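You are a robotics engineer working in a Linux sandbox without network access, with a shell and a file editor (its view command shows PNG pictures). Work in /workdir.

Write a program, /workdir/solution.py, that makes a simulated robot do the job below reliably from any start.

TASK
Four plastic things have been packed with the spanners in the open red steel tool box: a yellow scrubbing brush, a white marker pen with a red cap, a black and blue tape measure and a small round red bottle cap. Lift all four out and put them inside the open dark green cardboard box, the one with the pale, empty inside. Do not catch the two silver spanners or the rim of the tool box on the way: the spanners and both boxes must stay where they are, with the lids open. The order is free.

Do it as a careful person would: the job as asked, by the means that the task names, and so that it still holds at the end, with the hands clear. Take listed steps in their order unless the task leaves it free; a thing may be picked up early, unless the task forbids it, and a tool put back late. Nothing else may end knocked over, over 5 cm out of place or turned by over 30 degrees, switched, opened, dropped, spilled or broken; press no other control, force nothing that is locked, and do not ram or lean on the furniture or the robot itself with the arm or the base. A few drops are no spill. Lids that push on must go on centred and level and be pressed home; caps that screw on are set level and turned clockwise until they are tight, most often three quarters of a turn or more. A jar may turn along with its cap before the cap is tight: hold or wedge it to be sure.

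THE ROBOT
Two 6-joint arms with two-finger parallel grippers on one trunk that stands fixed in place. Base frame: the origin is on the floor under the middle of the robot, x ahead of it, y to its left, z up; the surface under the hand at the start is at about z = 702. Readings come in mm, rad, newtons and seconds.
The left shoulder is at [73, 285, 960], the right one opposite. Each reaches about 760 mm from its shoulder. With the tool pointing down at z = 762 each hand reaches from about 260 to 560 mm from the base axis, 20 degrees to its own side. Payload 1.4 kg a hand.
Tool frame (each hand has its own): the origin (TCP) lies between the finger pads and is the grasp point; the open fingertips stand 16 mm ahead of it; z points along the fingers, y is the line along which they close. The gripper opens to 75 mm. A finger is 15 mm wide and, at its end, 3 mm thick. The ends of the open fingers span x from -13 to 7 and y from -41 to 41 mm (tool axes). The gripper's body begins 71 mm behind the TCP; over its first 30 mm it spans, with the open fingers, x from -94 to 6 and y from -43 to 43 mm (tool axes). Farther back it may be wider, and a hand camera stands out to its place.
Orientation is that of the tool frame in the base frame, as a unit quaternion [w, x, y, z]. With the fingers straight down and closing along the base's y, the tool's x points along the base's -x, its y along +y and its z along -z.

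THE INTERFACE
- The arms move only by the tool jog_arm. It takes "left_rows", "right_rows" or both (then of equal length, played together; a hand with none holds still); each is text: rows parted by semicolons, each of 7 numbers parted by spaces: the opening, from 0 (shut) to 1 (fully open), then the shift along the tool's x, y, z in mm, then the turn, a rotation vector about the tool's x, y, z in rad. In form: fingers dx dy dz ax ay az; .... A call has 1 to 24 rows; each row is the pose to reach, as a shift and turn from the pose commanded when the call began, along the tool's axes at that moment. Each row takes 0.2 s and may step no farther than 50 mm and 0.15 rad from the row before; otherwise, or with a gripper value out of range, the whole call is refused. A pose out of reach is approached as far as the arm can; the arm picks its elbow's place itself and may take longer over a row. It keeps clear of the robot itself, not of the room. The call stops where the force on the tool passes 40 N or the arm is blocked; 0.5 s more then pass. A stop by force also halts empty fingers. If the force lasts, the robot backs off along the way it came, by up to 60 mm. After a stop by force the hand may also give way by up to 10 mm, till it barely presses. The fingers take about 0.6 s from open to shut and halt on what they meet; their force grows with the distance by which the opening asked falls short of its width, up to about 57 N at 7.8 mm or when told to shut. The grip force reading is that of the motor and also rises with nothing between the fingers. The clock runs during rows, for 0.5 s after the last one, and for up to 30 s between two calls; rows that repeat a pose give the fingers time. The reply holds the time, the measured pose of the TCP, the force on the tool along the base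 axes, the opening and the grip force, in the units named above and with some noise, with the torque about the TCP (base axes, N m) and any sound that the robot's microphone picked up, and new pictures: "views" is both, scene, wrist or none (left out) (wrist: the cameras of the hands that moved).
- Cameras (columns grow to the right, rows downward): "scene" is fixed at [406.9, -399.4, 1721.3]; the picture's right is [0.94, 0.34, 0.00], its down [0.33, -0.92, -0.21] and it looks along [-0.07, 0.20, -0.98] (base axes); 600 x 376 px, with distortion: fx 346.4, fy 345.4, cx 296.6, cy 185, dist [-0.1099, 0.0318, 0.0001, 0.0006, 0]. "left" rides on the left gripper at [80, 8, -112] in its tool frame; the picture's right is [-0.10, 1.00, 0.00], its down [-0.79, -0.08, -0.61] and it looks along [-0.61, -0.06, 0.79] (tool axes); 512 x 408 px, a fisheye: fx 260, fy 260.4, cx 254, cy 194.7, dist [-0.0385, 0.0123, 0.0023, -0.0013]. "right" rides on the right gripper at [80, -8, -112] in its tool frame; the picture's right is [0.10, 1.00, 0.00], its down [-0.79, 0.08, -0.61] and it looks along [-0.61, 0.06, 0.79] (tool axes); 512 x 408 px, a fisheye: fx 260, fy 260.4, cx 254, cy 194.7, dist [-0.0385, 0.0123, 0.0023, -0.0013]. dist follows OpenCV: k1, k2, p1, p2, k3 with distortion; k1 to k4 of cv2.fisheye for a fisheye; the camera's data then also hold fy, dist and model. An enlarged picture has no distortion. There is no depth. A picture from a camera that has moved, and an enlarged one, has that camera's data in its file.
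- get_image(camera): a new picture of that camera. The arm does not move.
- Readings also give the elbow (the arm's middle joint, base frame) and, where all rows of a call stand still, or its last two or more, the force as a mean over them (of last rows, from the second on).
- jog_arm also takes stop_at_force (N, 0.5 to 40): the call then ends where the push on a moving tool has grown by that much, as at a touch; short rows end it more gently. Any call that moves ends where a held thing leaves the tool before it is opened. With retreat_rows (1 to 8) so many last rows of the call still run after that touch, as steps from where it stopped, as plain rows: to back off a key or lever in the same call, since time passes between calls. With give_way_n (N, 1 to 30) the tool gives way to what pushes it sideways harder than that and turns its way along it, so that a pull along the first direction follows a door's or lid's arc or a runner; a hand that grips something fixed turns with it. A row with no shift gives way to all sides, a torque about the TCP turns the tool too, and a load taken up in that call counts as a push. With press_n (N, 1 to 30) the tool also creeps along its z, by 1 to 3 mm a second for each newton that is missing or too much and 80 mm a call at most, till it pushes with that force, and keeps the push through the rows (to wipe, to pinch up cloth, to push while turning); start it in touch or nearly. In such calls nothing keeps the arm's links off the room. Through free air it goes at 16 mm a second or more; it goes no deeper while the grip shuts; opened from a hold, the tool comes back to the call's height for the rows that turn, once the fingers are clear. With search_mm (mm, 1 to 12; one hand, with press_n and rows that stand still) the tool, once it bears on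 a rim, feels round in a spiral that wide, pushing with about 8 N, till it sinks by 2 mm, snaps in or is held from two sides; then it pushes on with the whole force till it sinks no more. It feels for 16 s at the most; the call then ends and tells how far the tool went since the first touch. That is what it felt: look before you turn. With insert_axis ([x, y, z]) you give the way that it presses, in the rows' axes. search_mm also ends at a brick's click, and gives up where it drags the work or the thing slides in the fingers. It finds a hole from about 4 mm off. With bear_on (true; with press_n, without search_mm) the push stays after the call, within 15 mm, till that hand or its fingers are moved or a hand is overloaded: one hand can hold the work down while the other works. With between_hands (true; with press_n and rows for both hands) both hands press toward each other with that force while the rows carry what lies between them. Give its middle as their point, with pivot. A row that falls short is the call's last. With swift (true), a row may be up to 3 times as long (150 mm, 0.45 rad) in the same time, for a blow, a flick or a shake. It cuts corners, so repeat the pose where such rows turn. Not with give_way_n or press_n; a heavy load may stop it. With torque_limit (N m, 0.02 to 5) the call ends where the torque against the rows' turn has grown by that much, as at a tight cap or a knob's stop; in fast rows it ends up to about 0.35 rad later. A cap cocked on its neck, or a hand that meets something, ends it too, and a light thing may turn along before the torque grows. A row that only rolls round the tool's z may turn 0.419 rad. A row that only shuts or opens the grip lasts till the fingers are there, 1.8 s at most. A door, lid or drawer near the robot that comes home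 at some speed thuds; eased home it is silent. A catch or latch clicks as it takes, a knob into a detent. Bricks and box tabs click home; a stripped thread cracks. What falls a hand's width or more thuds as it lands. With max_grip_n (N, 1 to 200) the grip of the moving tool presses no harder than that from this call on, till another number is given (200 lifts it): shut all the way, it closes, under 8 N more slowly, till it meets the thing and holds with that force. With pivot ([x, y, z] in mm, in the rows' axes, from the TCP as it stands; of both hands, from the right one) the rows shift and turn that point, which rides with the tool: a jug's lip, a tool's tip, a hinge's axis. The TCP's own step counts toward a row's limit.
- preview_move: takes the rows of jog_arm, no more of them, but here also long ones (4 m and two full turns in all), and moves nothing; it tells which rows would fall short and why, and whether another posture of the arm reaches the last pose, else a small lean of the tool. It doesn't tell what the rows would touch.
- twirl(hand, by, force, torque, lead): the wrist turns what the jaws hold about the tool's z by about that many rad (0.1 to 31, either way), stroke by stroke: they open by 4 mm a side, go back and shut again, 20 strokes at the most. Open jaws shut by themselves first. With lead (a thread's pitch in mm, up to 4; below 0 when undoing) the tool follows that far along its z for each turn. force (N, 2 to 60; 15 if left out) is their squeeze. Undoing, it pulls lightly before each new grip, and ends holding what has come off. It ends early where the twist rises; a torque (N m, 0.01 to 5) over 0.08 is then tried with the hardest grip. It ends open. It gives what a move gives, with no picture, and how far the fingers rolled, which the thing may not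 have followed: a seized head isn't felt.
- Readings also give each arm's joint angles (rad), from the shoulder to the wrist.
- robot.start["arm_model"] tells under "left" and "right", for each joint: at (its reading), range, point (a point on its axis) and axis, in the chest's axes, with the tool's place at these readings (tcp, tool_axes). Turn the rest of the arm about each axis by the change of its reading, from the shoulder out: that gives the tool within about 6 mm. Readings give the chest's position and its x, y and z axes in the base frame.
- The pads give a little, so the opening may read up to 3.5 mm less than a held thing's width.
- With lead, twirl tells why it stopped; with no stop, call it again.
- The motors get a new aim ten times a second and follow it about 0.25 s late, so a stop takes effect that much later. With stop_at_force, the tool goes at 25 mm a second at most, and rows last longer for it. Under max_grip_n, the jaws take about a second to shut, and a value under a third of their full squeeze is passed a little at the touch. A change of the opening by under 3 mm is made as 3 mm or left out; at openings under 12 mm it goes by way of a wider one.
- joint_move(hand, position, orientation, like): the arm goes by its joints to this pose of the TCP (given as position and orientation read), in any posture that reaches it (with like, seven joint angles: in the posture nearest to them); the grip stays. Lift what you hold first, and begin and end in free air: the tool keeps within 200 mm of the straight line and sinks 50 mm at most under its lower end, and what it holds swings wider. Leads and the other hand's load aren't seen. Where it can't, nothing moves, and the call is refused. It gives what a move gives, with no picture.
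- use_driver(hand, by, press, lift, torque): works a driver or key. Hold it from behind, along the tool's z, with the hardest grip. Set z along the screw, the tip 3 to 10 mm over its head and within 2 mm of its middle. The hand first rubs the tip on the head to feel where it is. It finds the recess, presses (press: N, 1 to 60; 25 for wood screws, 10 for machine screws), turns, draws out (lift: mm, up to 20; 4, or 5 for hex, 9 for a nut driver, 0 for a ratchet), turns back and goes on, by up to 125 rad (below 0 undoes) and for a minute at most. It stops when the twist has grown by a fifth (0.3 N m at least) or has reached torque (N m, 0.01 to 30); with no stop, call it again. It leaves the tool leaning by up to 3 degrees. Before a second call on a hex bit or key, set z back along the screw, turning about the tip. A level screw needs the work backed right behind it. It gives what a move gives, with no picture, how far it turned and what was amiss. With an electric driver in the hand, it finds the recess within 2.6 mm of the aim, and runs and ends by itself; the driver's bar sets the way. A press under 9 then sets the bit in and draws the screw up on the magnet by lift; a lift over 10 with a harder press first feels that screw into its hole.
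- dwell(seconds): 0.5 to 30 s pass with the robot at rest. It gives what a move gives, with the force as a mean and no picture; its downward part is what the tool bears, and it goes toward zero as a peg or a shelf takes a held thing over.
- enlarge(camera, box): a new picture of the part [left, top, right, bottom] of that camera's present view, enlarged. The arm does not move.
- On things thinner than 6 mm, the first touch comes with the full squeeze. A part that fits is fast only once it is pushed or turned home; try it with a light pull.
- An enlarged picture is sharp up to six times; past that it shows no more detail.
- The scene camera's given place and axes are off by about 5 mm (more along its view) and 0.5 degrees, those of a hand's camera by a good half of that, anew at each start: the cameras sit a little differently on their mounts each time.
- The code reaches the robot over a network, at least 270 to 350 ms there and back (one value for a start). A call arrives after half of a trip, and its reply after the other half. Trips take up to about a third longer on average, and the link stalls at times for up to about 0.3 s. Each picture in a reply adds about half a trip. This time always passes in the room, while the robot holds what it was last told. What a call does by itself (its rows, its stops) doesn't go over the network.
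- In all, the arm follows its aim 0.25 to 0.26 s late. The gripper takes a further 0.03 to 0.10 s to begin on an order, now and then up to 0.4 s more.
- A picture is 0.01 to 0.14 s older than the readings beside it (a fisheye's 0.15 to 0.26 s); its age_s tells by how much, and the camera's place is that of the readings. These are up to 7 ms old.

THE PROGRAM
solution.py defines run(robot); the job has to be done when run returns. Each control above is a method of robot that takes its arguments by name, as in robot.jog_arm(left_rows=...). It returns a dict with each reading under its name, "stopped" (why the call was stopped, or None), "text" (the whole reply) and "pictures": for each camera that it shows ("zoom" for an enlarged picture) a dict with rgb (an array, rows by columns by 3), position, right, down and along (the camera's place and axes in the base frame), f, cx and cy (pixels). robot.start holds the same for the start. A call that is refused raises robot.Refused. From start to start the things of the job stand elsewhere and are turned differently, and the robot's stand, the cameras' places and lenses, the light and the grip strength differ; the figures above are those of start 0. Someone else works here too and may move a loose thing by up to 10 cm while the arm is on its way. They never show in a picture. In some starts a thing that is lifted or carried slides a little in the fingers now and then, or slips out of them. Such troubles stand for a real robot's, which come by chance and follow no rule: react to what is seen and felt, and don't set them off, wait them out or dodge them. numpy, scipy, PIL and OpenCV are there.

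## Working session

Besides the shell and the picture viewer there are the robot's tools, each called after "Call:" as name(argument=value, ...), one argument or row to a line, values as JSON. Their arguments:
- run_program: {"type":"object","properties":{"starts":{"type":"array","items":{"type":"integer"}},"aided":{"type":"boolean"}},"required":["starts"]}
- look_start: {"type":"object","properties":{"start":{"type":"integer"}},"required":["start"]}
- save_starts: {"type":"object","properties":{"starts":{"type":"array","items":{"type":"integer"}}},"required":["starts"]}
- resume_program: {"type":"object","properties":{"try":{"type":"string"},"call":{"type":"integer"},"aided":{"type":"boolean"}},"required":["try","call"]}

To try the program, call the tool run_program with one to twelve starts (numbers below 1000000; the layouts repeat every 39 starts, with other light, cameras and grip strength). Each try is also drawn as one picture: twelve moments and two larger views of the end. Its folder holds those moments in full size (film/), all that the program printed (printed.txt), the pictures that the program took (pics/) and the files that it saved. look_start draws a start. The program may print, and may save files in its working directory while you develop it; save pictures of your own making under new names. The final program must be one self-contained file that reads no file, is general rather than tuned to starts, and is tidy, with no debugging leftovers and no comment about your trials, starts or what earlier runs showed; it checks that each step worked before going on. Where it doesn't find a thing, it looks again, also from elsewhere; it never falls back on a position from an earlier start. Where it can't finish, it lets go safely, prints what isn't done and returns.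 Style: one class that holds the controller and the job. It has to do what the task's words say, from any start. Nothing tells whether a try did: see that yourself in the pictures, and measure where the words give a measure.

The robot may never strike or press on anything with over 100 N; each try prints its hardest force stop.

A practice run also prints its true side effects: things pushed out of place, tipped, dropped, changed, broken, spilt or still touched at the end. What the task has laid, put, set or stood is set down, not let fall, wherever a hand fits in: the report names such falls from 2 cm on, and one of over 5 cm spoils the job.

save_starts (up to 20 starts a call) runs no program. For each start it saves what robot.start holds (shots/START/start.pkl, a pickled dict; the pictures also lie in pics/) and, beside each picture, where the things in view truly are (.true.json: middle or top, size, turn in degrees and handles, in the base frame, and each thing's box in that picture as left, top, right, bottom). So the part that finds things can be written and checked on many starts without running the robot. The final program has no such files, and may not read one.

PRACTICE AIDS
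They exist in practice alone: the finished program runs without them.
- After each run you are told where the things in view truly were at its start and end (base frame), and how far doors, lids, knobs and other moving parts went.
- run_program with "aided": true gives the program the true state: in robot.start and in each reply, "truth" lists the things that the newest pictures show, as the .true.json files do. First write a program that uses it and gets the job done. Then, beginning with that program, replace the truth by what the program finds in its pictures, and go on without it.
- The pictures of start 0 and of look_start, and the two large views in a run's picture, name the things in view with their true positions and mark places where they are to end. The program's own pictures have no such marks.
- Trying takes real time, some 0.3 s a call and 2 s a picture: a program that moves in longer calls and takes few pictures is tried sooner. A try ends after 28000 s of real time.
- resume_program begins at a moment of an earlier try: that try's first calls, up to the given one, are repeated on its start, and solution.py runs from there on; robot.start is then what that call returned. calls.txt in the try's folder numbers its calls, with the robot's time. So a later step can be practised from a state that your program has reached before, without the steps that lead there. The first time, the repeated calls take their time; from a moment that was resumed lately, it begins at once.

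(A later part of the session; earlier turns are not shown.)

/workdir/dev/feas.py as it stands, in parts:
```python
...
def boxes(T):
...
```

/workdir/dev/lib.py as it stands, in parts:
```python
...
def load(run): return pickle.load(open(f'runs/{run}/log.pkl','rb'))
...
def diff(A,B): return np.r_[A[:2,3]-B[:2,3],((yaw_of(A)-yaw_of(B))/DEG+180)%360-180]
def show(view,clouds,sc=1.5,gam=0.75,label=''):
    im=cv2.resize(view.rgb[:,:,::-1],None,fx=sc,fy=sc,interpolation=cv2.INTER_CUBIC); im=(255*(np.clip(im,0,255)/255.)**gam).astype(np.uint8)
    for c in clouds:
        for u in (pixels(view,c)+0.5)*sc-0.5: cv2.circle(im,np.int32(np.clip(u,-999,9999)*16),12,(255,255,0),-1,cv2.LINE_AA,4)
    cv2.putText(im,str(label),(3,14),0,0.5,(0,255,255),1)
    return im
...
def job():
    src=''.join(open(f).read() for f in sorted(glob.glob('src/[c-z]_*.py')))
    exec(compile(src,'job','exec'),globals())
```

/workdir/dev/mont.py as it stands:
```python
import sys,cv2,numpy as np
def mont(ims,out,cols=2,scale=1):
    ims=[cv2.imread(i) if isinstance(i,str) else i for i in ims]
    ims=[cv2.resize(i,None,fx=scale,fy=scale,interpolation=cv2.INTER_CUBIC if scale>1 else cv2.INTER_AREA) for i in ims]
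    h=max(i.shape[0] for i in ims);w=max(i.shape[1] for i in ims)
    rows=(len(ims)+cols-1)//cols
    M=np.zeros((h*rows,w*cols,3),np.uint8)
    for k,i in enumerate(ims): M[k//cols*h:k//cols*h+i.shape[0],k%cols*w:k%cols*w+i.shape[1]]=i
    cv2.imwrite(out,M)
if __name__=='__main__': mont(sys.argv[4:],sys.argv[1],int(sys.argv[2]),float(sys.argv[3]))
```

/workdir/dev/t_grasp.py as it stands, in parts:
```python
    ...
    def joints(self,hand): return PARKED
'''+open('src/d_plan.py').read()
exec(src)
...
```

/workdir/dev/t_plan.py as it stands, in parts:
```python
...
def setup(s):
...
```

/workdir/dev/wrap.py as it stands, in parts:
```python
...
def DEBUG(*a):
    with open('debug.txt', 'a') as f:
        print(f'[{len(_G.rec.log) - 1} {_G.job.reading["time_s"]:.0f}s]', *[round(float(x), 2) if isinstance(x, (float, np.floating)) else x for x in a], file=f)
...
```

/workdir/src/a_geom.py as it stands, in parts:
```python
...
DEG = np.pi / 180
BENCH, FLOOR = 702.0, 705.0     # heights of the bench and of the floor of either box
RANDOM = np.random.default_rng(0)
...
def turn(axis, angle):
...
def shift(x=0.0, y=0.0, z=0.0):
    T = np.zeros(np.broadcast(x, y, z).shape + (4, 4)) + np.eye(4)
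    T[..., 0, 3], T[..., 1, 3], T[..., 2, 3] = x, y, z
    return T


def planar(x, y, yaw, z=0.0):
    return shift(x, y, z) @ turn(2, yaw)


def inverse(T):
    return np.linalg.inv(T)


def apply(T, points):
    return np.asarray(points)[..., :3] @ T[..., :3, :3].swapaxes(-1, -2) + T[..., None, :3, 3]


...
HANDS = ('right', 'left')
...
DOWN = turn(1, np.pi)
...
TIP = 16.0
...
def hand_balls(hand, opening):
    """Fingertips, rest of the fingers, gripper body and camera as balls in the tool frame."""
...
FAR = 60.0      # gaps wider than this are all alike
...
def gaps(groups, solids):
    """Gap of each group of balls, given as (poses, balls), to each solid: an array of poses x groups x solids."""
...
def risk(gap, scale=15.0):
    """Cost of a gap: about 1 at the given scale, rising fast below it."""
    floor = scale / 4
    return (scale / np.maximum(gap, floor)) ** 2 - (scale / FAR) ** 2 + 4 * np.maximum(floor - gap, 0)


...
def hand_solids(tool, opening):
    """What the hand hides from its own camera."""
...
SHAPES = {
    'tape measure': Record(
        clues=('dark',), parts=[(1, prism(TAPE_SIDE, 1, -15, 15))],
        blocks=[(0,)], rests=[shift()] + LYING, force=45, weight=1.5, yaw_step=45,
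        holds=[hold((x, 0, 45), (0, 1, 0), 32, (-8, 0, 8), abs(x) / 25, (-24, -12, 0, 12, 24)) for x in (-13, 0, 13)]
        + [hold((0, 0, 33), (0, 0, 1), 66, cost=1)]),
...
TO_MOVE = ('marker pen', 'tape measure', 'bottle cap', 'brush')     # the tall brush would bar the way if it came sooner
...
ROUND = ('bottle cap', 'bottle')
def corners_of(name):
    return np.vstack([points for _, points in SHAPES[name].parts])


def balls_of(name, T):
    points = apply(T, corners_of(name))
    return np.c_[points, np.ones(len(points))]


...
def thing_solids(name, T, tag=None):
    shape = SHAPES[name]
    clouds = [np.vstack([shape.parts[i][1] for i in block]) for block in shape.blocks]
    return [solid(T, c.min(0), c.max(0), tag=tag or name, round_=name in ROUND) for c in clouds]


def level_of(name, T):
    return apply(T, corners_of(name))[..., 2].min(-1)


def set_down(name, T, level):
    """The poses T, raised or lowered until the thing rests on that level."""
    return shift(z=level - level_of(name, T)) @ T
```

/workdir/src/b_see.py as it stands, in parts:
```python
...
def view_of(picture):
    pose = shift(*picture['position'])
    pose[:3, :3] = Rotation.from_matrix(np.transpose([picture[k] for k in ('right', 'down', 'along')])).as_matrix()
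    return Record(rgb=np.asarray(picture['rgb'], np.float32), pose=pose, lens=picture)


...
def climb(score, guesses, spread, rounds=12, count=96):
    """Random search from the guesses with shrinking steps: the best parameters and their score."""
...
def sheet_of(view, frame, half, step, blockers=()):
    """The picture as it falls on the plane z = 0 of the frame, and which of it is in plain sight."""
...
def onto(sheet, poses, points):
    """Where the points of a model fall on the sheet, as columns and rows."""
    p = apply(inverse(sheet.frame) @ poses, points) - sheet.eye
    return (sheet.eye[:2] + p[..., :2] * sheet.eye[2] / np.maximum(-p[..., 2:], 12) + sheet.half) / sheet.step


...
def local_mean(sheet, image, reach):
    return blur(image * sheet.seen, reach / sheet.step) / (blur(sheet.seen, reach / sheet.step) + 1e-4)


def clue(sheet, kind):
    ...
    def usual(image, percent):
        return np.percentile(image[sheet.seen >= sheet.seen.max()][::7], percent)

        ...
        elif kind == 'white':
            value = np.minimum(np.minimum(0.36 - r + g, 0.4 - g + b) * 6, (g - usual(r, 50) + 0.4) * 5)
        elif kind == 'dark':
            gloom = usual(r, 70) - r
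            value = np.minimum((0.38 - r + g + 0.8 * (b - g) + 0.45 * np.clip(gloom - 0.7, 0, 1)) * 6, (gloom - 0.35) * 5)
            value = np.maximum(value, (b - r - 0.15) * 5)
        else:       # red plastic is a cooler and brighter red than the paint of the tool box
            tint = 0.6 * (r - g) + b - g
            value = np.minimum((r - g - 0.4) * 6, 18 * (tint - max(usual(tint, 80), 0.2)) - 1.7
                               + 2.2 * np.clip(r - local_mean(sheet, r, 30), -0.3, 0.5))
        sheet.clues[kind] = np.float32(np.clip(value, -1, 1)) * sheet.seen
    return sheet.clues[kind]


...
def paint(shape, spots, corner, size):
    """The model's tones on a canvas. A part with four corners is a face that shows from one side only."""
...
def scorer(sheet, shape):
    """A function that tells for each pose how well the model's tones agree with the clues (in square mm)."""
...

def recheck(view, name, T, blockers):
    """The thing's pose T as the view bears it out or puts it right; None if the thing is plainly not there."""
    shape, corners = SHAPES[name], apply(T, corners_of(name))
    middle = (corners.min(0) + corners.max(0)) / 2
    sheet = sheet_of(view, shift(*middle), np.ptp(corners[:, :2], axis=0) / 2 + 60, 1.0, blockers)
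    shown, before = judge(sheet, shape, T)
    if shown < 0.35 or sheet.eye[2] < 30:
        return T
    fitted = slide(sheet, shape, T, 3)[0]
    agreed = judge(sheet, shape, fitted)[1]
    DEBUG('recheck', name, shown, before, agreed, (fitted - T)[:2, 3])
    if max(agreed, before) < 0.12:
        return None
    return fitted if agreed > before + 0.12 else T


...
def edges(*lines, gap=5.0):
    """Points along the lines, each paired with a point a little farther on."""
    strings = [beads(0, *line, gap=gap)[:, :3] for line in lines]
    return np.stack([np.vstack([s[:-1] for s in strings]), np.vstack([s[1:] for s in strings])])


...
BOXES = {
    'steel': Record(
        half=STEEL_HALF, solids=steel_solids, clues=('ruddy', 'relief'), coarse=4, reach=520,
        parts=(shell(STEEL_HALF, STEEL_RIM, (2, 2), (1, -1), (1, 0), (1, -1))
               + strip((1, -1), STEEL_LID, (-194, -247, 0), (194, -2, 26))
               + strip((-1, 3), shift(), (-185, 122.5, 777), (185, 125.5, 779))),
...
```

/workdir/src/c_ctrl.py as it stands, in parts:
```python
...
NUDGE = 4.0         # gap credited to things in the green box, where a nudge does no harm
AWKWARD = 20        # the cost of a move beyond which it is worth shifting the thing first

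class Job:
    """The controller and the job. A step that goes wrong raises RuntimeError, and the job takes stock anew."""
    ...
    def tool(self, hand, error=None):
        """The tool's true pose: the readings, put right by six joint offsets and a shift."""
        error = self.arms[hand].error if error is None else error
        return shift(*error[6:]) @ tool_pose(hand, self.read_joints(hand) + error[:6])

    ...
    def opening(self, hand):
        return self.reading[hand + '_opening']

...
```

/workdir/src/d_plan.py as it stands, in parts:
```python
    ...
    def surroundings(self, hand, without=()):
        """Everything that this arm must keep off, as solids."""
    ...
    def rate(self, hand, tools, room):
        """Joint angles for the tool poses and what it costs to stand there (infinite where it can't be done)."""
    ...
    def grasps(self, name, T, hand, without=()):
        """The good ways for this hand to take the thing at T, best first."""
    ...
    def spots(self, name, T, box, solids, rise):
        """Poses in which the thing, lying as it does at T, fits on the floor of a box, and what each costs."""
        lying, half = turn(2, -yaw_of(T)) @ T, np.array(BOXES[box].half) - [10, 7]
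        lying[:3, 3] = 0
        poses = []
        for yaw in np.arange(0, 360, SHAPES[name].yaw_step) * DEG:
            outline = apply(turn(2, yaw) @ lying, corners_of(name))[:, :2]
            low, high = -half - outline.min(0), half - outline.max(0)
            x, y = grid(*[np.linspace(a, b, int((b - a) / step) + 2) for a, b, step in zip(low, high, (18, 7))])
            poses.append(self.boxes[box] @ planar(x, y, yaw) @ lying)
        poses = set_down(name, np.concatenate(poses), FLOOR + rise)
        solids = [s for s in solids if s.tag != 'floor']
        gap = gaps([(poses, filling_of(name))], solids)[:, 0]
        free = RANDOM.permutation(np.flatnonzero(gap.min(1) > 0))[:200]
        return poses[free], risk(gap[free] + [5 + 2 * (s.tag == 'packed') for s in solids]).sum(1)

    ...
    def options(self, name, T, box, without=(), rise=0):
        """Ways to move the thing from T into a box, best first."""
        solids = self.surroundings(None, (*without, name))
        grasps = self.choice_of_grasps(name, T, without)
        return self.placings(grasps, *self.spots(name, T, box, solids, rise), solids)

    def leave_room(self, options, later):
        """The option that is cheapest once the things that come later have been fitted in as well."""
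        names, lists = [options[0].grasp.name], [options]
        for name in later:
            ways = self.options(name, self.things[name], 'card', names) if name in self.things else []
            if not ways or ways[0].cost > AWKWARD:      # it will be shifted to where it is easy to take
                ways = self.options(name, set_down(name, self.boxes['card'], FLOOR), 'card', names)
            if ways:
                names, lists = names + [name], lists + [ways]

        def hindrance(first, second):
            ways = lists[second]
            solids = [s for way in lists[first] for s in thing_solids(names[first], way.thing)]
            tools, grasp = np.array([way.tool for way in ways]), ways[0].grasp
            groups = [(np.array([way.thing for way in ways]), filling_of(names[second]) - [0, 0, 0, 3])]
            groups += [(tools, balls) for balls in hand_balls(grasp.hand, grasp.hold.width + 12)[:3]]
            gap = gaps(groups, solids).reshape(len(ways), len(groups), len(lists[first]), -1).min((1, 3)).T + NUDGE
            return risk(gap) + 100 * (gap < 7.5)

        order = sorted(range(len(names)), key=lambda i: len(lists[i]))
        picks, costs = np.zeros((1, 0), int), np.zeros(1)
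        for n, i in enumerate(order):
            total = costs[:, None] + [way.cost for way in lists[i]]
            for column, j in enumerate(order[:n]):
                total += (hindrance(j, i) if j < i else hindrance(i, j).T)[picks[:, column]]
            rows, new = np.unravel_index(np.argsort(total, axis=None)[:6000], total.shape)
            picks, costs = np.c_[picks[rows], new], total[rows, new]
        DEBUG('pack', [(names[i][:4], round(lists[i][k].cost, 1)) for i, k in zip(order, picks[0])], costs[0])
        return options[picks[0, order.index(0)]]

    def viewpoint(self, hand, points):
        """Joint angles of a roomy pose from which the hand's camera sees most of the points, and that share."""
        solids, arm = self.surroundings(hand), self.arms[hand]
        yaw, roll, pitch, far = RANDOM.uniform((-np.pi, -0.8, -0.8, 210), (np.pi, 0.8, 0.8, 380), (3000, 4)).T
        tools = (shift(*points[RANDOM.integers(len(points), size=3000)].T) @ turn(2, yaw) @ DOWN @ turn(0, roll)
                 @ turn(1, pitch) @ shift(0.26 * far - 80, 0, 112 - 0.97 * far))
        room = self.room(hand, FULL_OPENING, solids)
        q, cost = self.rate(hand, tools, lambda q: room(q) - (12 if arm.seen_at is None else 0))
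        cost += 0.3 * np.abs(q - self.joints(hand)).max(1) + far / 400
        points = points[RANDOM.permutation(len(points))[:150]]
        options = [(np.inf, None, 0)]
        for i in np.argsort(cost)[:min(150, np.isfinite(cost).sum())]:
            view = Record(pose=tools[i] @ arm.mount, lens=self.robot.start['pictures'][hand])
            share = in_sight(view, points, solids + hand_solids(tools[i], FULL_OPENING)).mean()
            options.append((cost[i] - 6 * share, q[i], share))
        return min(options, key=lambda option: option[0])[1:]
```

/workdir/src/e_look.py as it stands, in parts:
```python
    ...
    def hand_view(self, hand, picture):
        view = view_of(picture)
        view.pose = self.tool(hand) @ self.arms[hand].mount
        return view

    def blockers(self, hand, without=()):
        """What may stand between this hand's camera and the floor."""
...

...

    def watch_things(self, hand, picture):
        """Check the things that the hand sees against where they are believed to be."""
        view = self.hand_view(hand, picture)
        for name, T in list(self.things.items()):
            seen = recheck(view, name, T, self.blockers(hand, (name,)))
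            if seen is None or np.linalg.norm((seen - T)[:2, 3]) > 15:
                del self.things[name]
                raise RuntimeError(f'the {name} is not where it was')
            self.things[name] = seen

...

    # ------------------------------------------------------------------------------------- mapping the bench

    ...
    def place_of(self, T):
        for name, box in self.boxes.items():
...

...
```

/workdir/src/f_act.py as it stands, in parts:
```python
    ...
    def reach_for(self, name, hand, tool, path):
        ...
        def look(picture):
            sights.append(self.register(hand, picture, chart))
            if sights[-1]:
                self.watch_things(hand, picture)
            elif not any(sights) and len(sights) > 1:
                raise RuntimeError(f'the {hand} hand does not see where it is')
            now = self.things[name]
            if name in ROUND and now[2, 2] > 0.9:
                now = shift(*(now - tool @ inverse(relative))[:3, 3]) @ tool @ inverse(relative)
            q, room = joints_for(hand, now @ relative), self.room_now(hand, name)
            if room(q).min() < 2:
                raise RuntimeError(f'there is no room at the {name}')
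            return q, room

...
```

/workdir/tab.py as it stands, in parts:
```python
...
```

View /workdir/runs/007_start0/film.png

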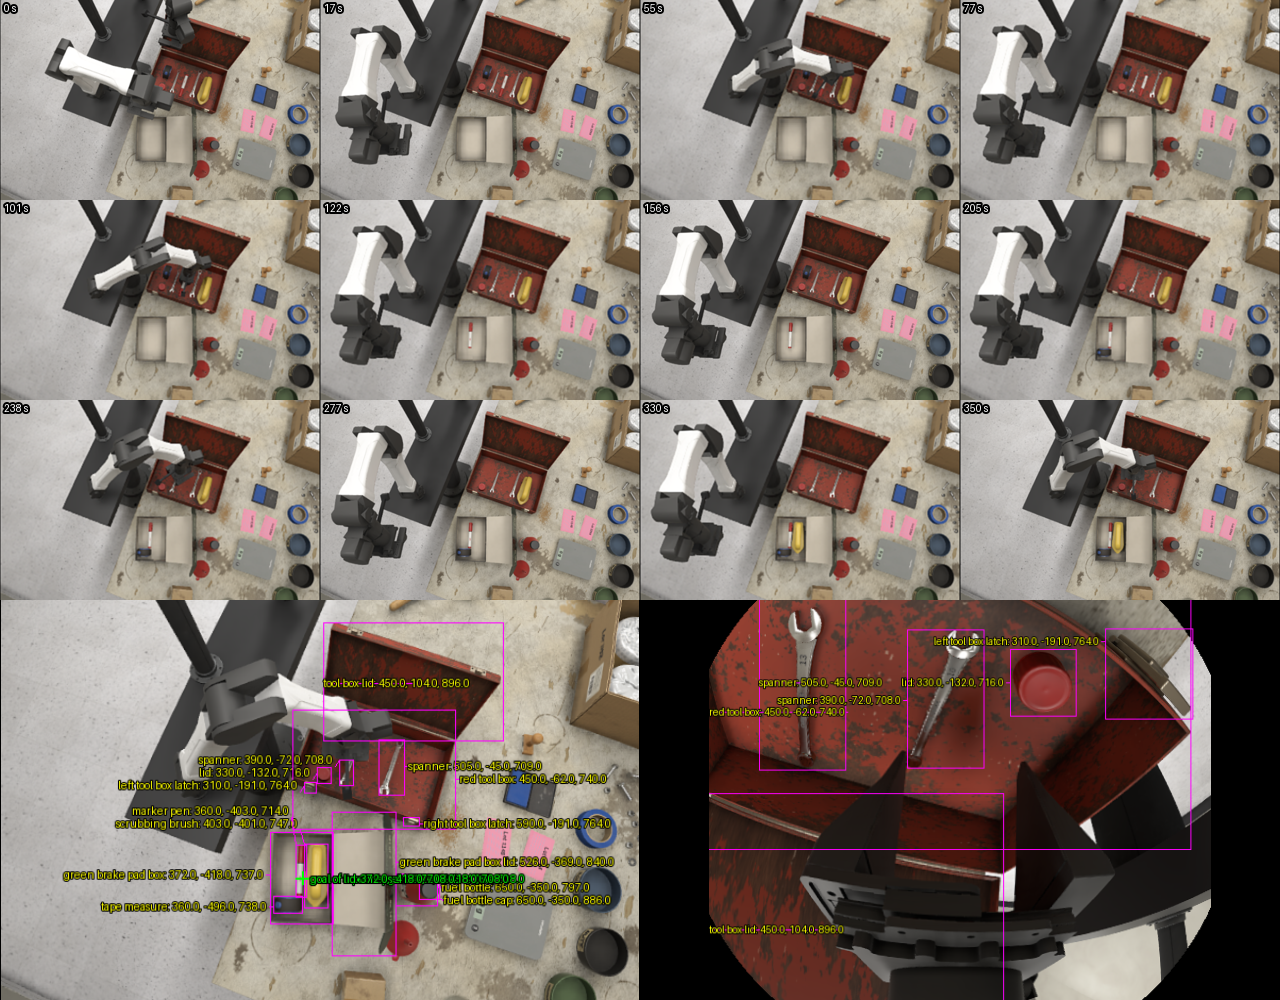

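```bash
cd /workdir; cat > dev/rep.py <<'E'
from lib import *
import lib; lib.job(); from lib import *
import copy
def at(L,i):
    """Job as it stood just before call i+1 (after all that was computed from call i), with the readings of call i"""
    J=Job(Record(start=L[0][2]));vars(J).update(copy.deepcopy(L[min(i+1,len(L)-1)][3]))
    J.reading=[r for n,k,r,t in L[:i+1] if 'right_position' in r][-1]
    for h in HANDS:
        if L[i][3] and L[i][3]['arms'][h].held and not J.arms[h].held: J.arms[h].held=L[i][3]['arms'][h].held
    return J
def pic(L,i):
    J=at(L,i);c,p=list(L[i][2]['pictures'].items())[-1]
    return J,c,(J.hand_view(c,p) if c in HANDS else view_of(p))
def overlay(L,i,sc=1):
    J,c,v=pic(L,i);cl=[apply(T,corners_of(k)) for k,T in J.things.items()]+[apply(T,BOXES[k].edges[0,::2]) for k,T in J.boxes.items()]
    if c in HANDS and J.arms[c].held: cl.append(apply(J.tool(c)@J.arms[c].held.carried,corners_of(J.arms[c].held.name)))
    return show(v,cl,sc,0.7,i)
if __name__=='__main__':
    L=load(sys.argv[1]);mont([overlay(L,int(i),0.85 if L[int(i)][0]=='enlarge' else 1) for i in sys.argv[2:]],'v/a.png',3)
E
python dev/rep.py 007_start0 11 19 42 24 25 47 82 76 43
```

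```text
(no output)
```

View /workdir/v/a.png

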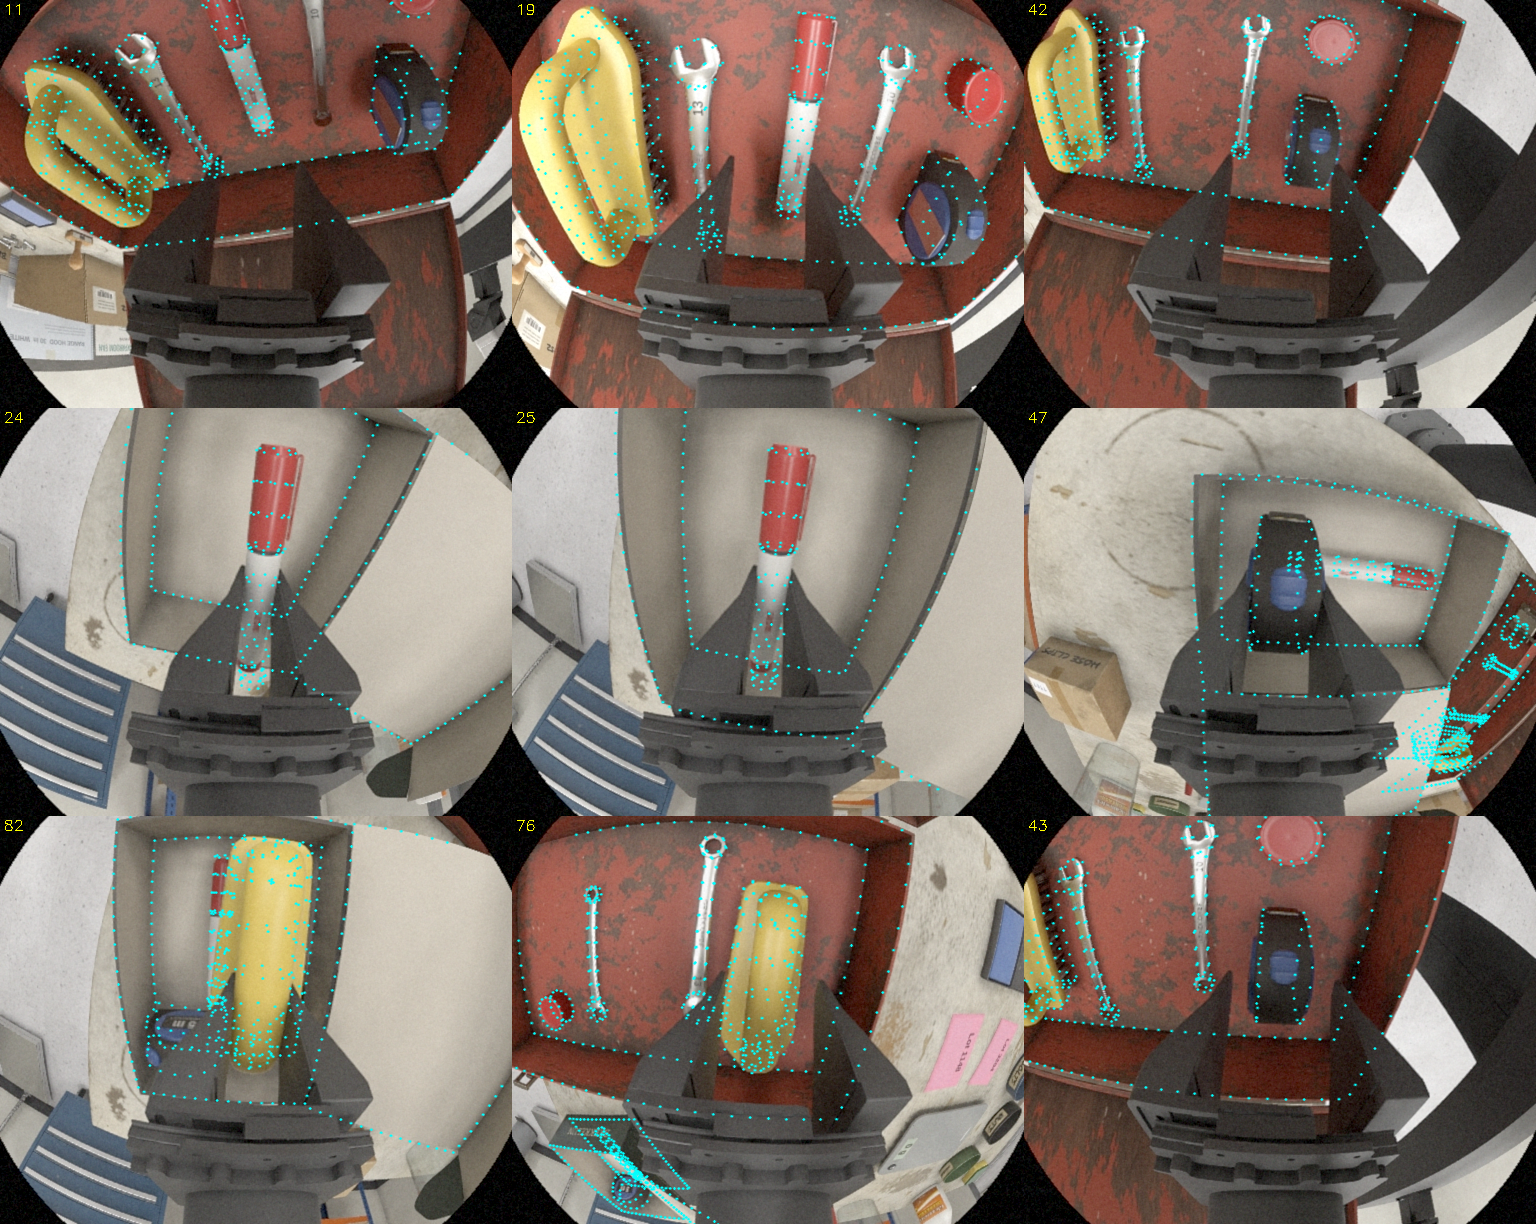

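```bash
cd /workdir; python - <<'E'
p='src/b_see.py';s=open(p).read()
s=s.replace("""            value = np.minimum((r - g - 0.4) * 6, 18 * (tint - max(usual(tint, 80), 0.2)) - 1.7
                               + 2.2 * np.clip(r - local_mean(sheet, r, 30), -0.3, 0.5))""","""            glow = np.clip(r - local_mean(sheet, r, 30), -0.3, 0.6)
            value = 18 * (tint - max(usual(tint, 80), 0.2)) - 1.7 + 2.2 * glow + 9 * np.maximum(glow - 0.25, 0)
            value = np.minimum(value, (r - g - 0.27) * 6)""")
s=s.replace("def recheck(view, name, T, blockers):","def recheck(view, name, T, blockers, least=0.12):").replace("if max(agreed, before) < 0.12:","if max(agreed, before) < least:")
s=s.replace("return fitted if agreed > before + 0.12 else T","return fitted if agreed > max(before + 0.12, 0.45) else T")
open(p,'w').write(s)
p='src/e_look.py';s=open(p).read()
a=s.index("    def watch_things(");b=s.index("    # ------------------------------------------------------------------------------------- mapping")
s=s[:a]+'''    def watch_things(self, hand, picture, target):
        """Check the plastic things near the target against where they are believed to be."""
        view, place = self.hand_view(hand, picture), self.place_of(self.things[target])
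        for name, T in list(self.things.items()):
            if name in TO_MOVE and self.place_of(T) == place:
                seen = recheck(view, name, T, self.blockers(hand, (name,)), -0.1 if name == target else -0.5)
                if seen is None or np.linalg.norm((seen - T)[:2, 3]) > 15:
                    raise RuntimeError(f'the {name} is not where it was')
                if name == target:
                    self.things[name] = seen

    def watch_load(self, hand, picture):
        """See how the thing sits between the pads now: it may have slid or turned."""
        held, tool = self.arms[hand].held, self.tool(hand)
        facing = tool @ shift(z=20) @ turn(1, np.pi - 0.5)
        sheet = sheet_of(self.hand_view(hand, picture), facing, (130, 110), 1.5, hand_solids(tool, self.opening(hand)))
        shape = SHAPES[held.name]
        shape = Record(clues=shape.clues[-1:], parts=[(np.ravel(tone)[-1:].tolist(), part) for tone, part in shape.parts])
        score, spread = scorer(sheet, shape), np.array([5, 4, 8 * DEG, 6 * DEG if held.name == 'brush' else DEG])
        area = (paint(shape, onto(sheet, tool @ held.carried, corners_of(held.name)), 0, sheet.seen.shape[::-1])[..., 0]
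                * sheet.seen).sum() * sheet.step ** 2

        def carried(p):
            return shift(p[..., 0], 0, p[..., 1]) @ turn(1, p[..., 2]) @ turn(0, p[..., 3]) @ held.carried

        def value(p):
            return score(tool @ carried(p)) / max(area, 500) - 0.03 * np.linalg.norm(p / spread, axis=1)

        best, top = climb(value, np.zeros(4), spread, 10, 48)
        DEBUG('load', best / [1, 1, DEG, DEG], value(np.zeros((1, 4)))[0], top)
        if top > value(np.zeros((1, 4)))[0] + 0.08:
            held.carried = carried(best)

'''+s[b:]
open(p,'w').write(s)
p='src/f_act.py';s=open(p).read()
s=s.replace("self.watch_things(hand, picture)","self.watch_things(hand, picture, name)")
open(p,'w').write(s)

p='src/d_plan.py';s=open(p).read()
s=s.replace("for yaw in np.arange(0, 360, SHAPES[name].yaw_step) * DEG:","for yaw in np.arange(0, 360, SHAPES[name].yaw_step if box == 'card' else 30) * DEG:")
s=s.replace("for a, b, step in zip(low, high, (18, 7))])","for a, b, step in zip(low, high, steps)])").replace("        poses = []\n","        poses, steps = [], (18, 7) if box == 'card' else (18, 25)\n")
s=s.replace("ways[0].cost > AWKWARD","ways[0].grasp.cost > AWKWARD")
s=s.replace("    def viewpoint(",'''    def pushes(self, name, hand):
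        """Straight, level pushes with shut fingers that the hand has room for, and where each leaves the thing."""
        T, count = self.things[name], 6000
        balls, body = np.vstack(hand_balls(hand, 0)[:2]), thing_solids(name, shift())
        size = np.ptp(corners_of(name)[:, 0]) / 2
        heading, aside, yaw, roll, pitch, length = RANDOM.uniform(
            (-np.pi, -0.85, -np.pi, -0.95, -0.7, 25), (np.pi, 0.85, np.pi, 0.95, 0.7, 60), (count, 6)).T
        ahead = np.c_[np.cos(heading), np.sin(heading), 0 * heading]
        tools = (planar(*T[:2, 3], heading) @ shift(y=aside * size * (name not in ROUND)) @ turn(2, yaw) @ DOWN
                 @ turn(0, roll) @ turn(1, pitch) @ shift(z=8 - TIP))
        tools = shift(z=level_of(name, T) + 6 - (apply(tools, balls)[..., 2] - balls[:, 3]).min(1)) @ tools

        def gap_to(things, tools):
            return gaps([(inverse(things) @ tools, balls)], body).min((1, 2))

        for _ in range(22):     # back off until the fingers stand clear behind the thing
            tools = shift(*(-3 * ahead * (gap_to(T, tools) < 6)[:, None]).T) @ tools
        room = self.room(hand, 0, self.surroundings(None, (name,)) + thing_solids(name, T), target=name, floor=FAR)
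        q, cost = self.rate(hand, tools, room)
        room = self.room(hand, 0, self.surroundings(None, (name,)), floor=FAR)
        best = np.argsort(cost)[:min(500, np.isfinite(cost).sum())]
        if not len(best):
            return []
        tools, q, cost, ahead, length = (a[best] for a in (tools, q, cost, ahead, length))
        cost += np.max([self.rate(hand, shift(*(ahead.T * length * part)) @ tools, room)[1] for part in (0.5, 1)], 0)
        things, others = np.tile(T, (len(q), 1, 1)), [s for s in self.surroundings(None, (name,)) if s.tag != 'floor']
        for step in range(1, 31):       # the thing gives way to the fingers, sliding and turning
            now, middle = shift(*(ahead.T * length * step / 30)) @ tools, shift(*things[:, :3, 3].T)
            gap = gap_to(things, now)
            slope = np.array([gap_to(middle @ planar(*nudge) @ inverse(middle) @ things, now) - gap
                              for nudge in np.diag([0.5, 0.5, 0.5 / (0.6 * size)])]) / 0.5
            way = slope + 0.6 * np.linalg.norm(slope[:2], axis=0) * ahead.T
            way *= np.minimum(np.maximum(-gap, 0) / np.maximum((way * slope).sum(0), 0.05), 4)
            things = middle @ planar(way[0], way[1], way[2] / (0.6 * size)) @ inverse(middle) @ things
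            if step % 10 == 0:
                cost += risk(gaps([(things, balls_of(name, shift()))], others).min((1, 2))) / 3
        return [Record(name=name, hand=hand, tool=tools[i], q=q[i], stroke=ahead[i] * length[i], thing=things[i],
                       cost=cost[i] / 2) for i in np.flatnonzero(np.isfinite(cost))]

    def best_shift(self, name, within):
        """A push, or a move within the tool box, after which the thing is easier to take; None if none costs less."""
        T = self.things[name]
        hands = {way.grasp.hand for way in self.options(name, set_down(name, self.boxes['card'], FLOOR), 'card')} or HANDS
        shifts = self.options(name, T, 'steel') + [push for hand in HANDS for push in self.pushes(name, hand)]
        size, tried, best = np.ptp(corners_of(name)[:, 0]) / 2 * (name not in ROUND), [T], None
        lowest = 1.5 * within
        for way in sorted(shifts, key=lambda way: way.cost):
            apart = [np.hypot(np.linalg.norm((way.thing - other)[:2, 3]), size * np.linalg.norm((way.thing - other)[:2, 0]))
                     for other in tried]
            if len(tried) <= 24 and way.cost < min(within, lowest - 2) and min(apart) > 14 + size / 6:
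                tried.append(way.thing)
                after = min([g.cost for hand in hands for g in self.grasps(name, way.thing, hand)], default=np.inf)
                total = way.cost + min(after, 40 - apart[0] / 10)
                if total < lowest:
                    best, lowest = way, total
                    way.after = after
        return best

    def viewpoint(''')
open(p,'w').write(s)
p='src/c_ctrl.py';s=open(p).read()
s=s.replace("AWKWARD = 20        # the cost of a move","AWKWARD = 17        # the cost of a grasp")
open(p,'w').write(s)
E
cat > dev/t_shift.py <<'E'
from t_plan import *
for s in map(int,sys.argv[1:]):
    J=setup(s);todo=list(TO_MOVE);print(s,end=' ')
    for name in TO_MOVE:
        todo.remove(name)
        for k in range(3):
            o=J.options(name,J.things[name],'card')
            if o and o[0].grasp.cost<=AWKWARD: break
            t=time.time();w=J.best_shift(name,o[0].grasp.cost if o else 40)
            if w is None: print('no shift',end=' ');break
            a=inverse(J.boxes['steel'])@J.things[name];b=inverse(J.boxes['steel'])@w.thing
            if hasattr(w,'stroke'):
                g=J.room(w.hand,0,J.surroundings(None,(name,)),floor=FAR)(w.q)[0];S=J.surroundings(None,(name,))
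                print(f'\n   {name[:4]} push {w.hand[0]} cost {w.cost:.0f} after {w.after:.0f} stroke',w.stroke[:2],'lean',round(np.arccos(-w.tool[2,2])/DEG),'gap',g.min().round(),S[g.argmin()].tag,diff(b,a),f'{time.time()-t:.0f}s',end=' ')
            else: print(f'\n   {name[:4]} relay {w.grasp.hand[0]} cost {w.cost:.0f} after {w.after:.0f}',diff(b,a),f'{time.time()-t:.0f}s',end=' ')
            J.things[name]=w.thing
        if not o: print(name[:4],'NONE',end=' ');del J.things[name];continue
        w=J.leave_room(o,todo);g=w.grasp;J.arms[g.hand].seen_at=g.q;J.things[name]=w.thing
        print(f'| {name[:4]} {g.hand[0]} {g.cost:.0f}+{w.cost-g.cost:.0f}',end=' ')
    print(flush=True)
E
(python dev/t_shift.py 55 18 25 26 36 > v/p1.txt 2>&1 &  python dev/t_shift.py 28 32 33 38 > v/p2.txt 2>&1; wait); cat v/p1.txt v/p2.txt
```

```text
55 | mark r 14+5 
   tape relay l cost 30 after 2 [ -8.3  29.8 -90. ] 6s | tape r 2+4 
   bott push l cost 3 after inf stroke [ 17.9 -20.3] lean 35 gap 22.0 steel [ 12.3 -13.9  -0. ] 7s 
   bott push l cost 8 after inf stroke [29.  -3.9] lean 48 gap 14.0 short spanner [16.1 -8.8  0. ] 7s no shift bott NONE | brus r 7+11 
18 | mark r 10+4 
   tape push l cost 7 after 21 stroke [-55.1  15.3] lean 8 gap 8.0 short spanner [-29.   -2.9  30.5] 5s no shift | tape r 21+6 
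   bott push l cost 4 after inf stroke [-17.  -24.4] lean 36 gap 20.0 short spanner [-12.9 -17.7  -0. ] 6s 
   bott push l cost 9 after inf stroke [-40.8   8.2] lean 44 gap 12.0 card lid [-28.6  -4.3  -0. ] 6s 
   bott push l cost 19 after inf stroke [-30.5 -11.8] lean 44 gap 20.0 steel [-22.5  -5.2  -0. ] 6s bott NONE | brus r 3+12 
25 | mark r 12+3 | tape r 5+4 | bott r 11+28 
   brus relay l cost 14 after 4 [-118.9    6.2    0. ] 5s | brus r 6+15 
26 | mark r 10+6 | tape r 12+5 
   bott push r cost 12 after 6 stroke [-25.6  30.5] lean 34 gap 5.0 steel [-15.2  25.5   0. ] 7s | bott r 6+25 | brus r 1+10 
36 | mark l 10+9 | tape l 8+15 
   bott push l cost 7 after 3 stroke [-39.6  37. ] lean 38 gap 6.0 steel [-26.1  31.2  -0. ] 3s | bott r 4+11 
   brus relay l cost 8 after 6 [-225.5    6.2    0. ] 3s | brus r 6+7 
28 | mark r 6+4 
   tape push l cost 5 after 10 stroke [-5.1 37.4] lean 20 gap 10.0 card lid [-5.7 26.5  4.4] 7s | tape r 10+14 
   bott push l cost 6 after inf stroke [ 40.7 -21.7] lean 39 gap 22.0 steel [ 18.7 -23.3   0. ] 8s no shift bott NONE | brus r 4+9 
32 | mark r 8+7 | tape r 13+5 
   bott push l cost 5 after 6 stroke [-37.4  13.5] lean 46 gap 9.0 short spanner [-30.4  13.2  -0. ] 8s 
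   bott push l cost 4 after 3 stroke [-21.9  43.4] lean 29 gap 17.0 card lid [-9.9 35.2 -0. ] 7s | bott r 5+9 | brus l 3+10 
33 | mark l 6+8 
   tape push l cost 7 after 8 stroke [-35.2  28.4] lean 15 gap 11.0 short spanner [-21.6  12.4 -41.8] 5s | tape r 9+7 
   bott push l cost 2 after inf stroke [ 19.4 -17.5] lean 44 gap 19.0 steel [ 12.3 -14.2  -0. ] 7s 
   bott push l cost 6 after inf stroke [-54.5  24.3] lean 36 gap 10.0 steel [-44.5   3.1   0. ] 6s 
   bott push l cost 9 after inf stroke [-22.2 -21.2] lean 34 gap 28.0 short spanner [-16.4 -16.3   0. ] 7s bott NONE | brus l 8+13 
38 | mark r 10+8 | tape r 13+5 
   bott push l cost 5 after 4 stroke [-23.1  23.7] lean 38 gap 10.0 short spanner [-17.   16.7   0. ] 8s | bott r 8+12 | brus l 3+12 
```

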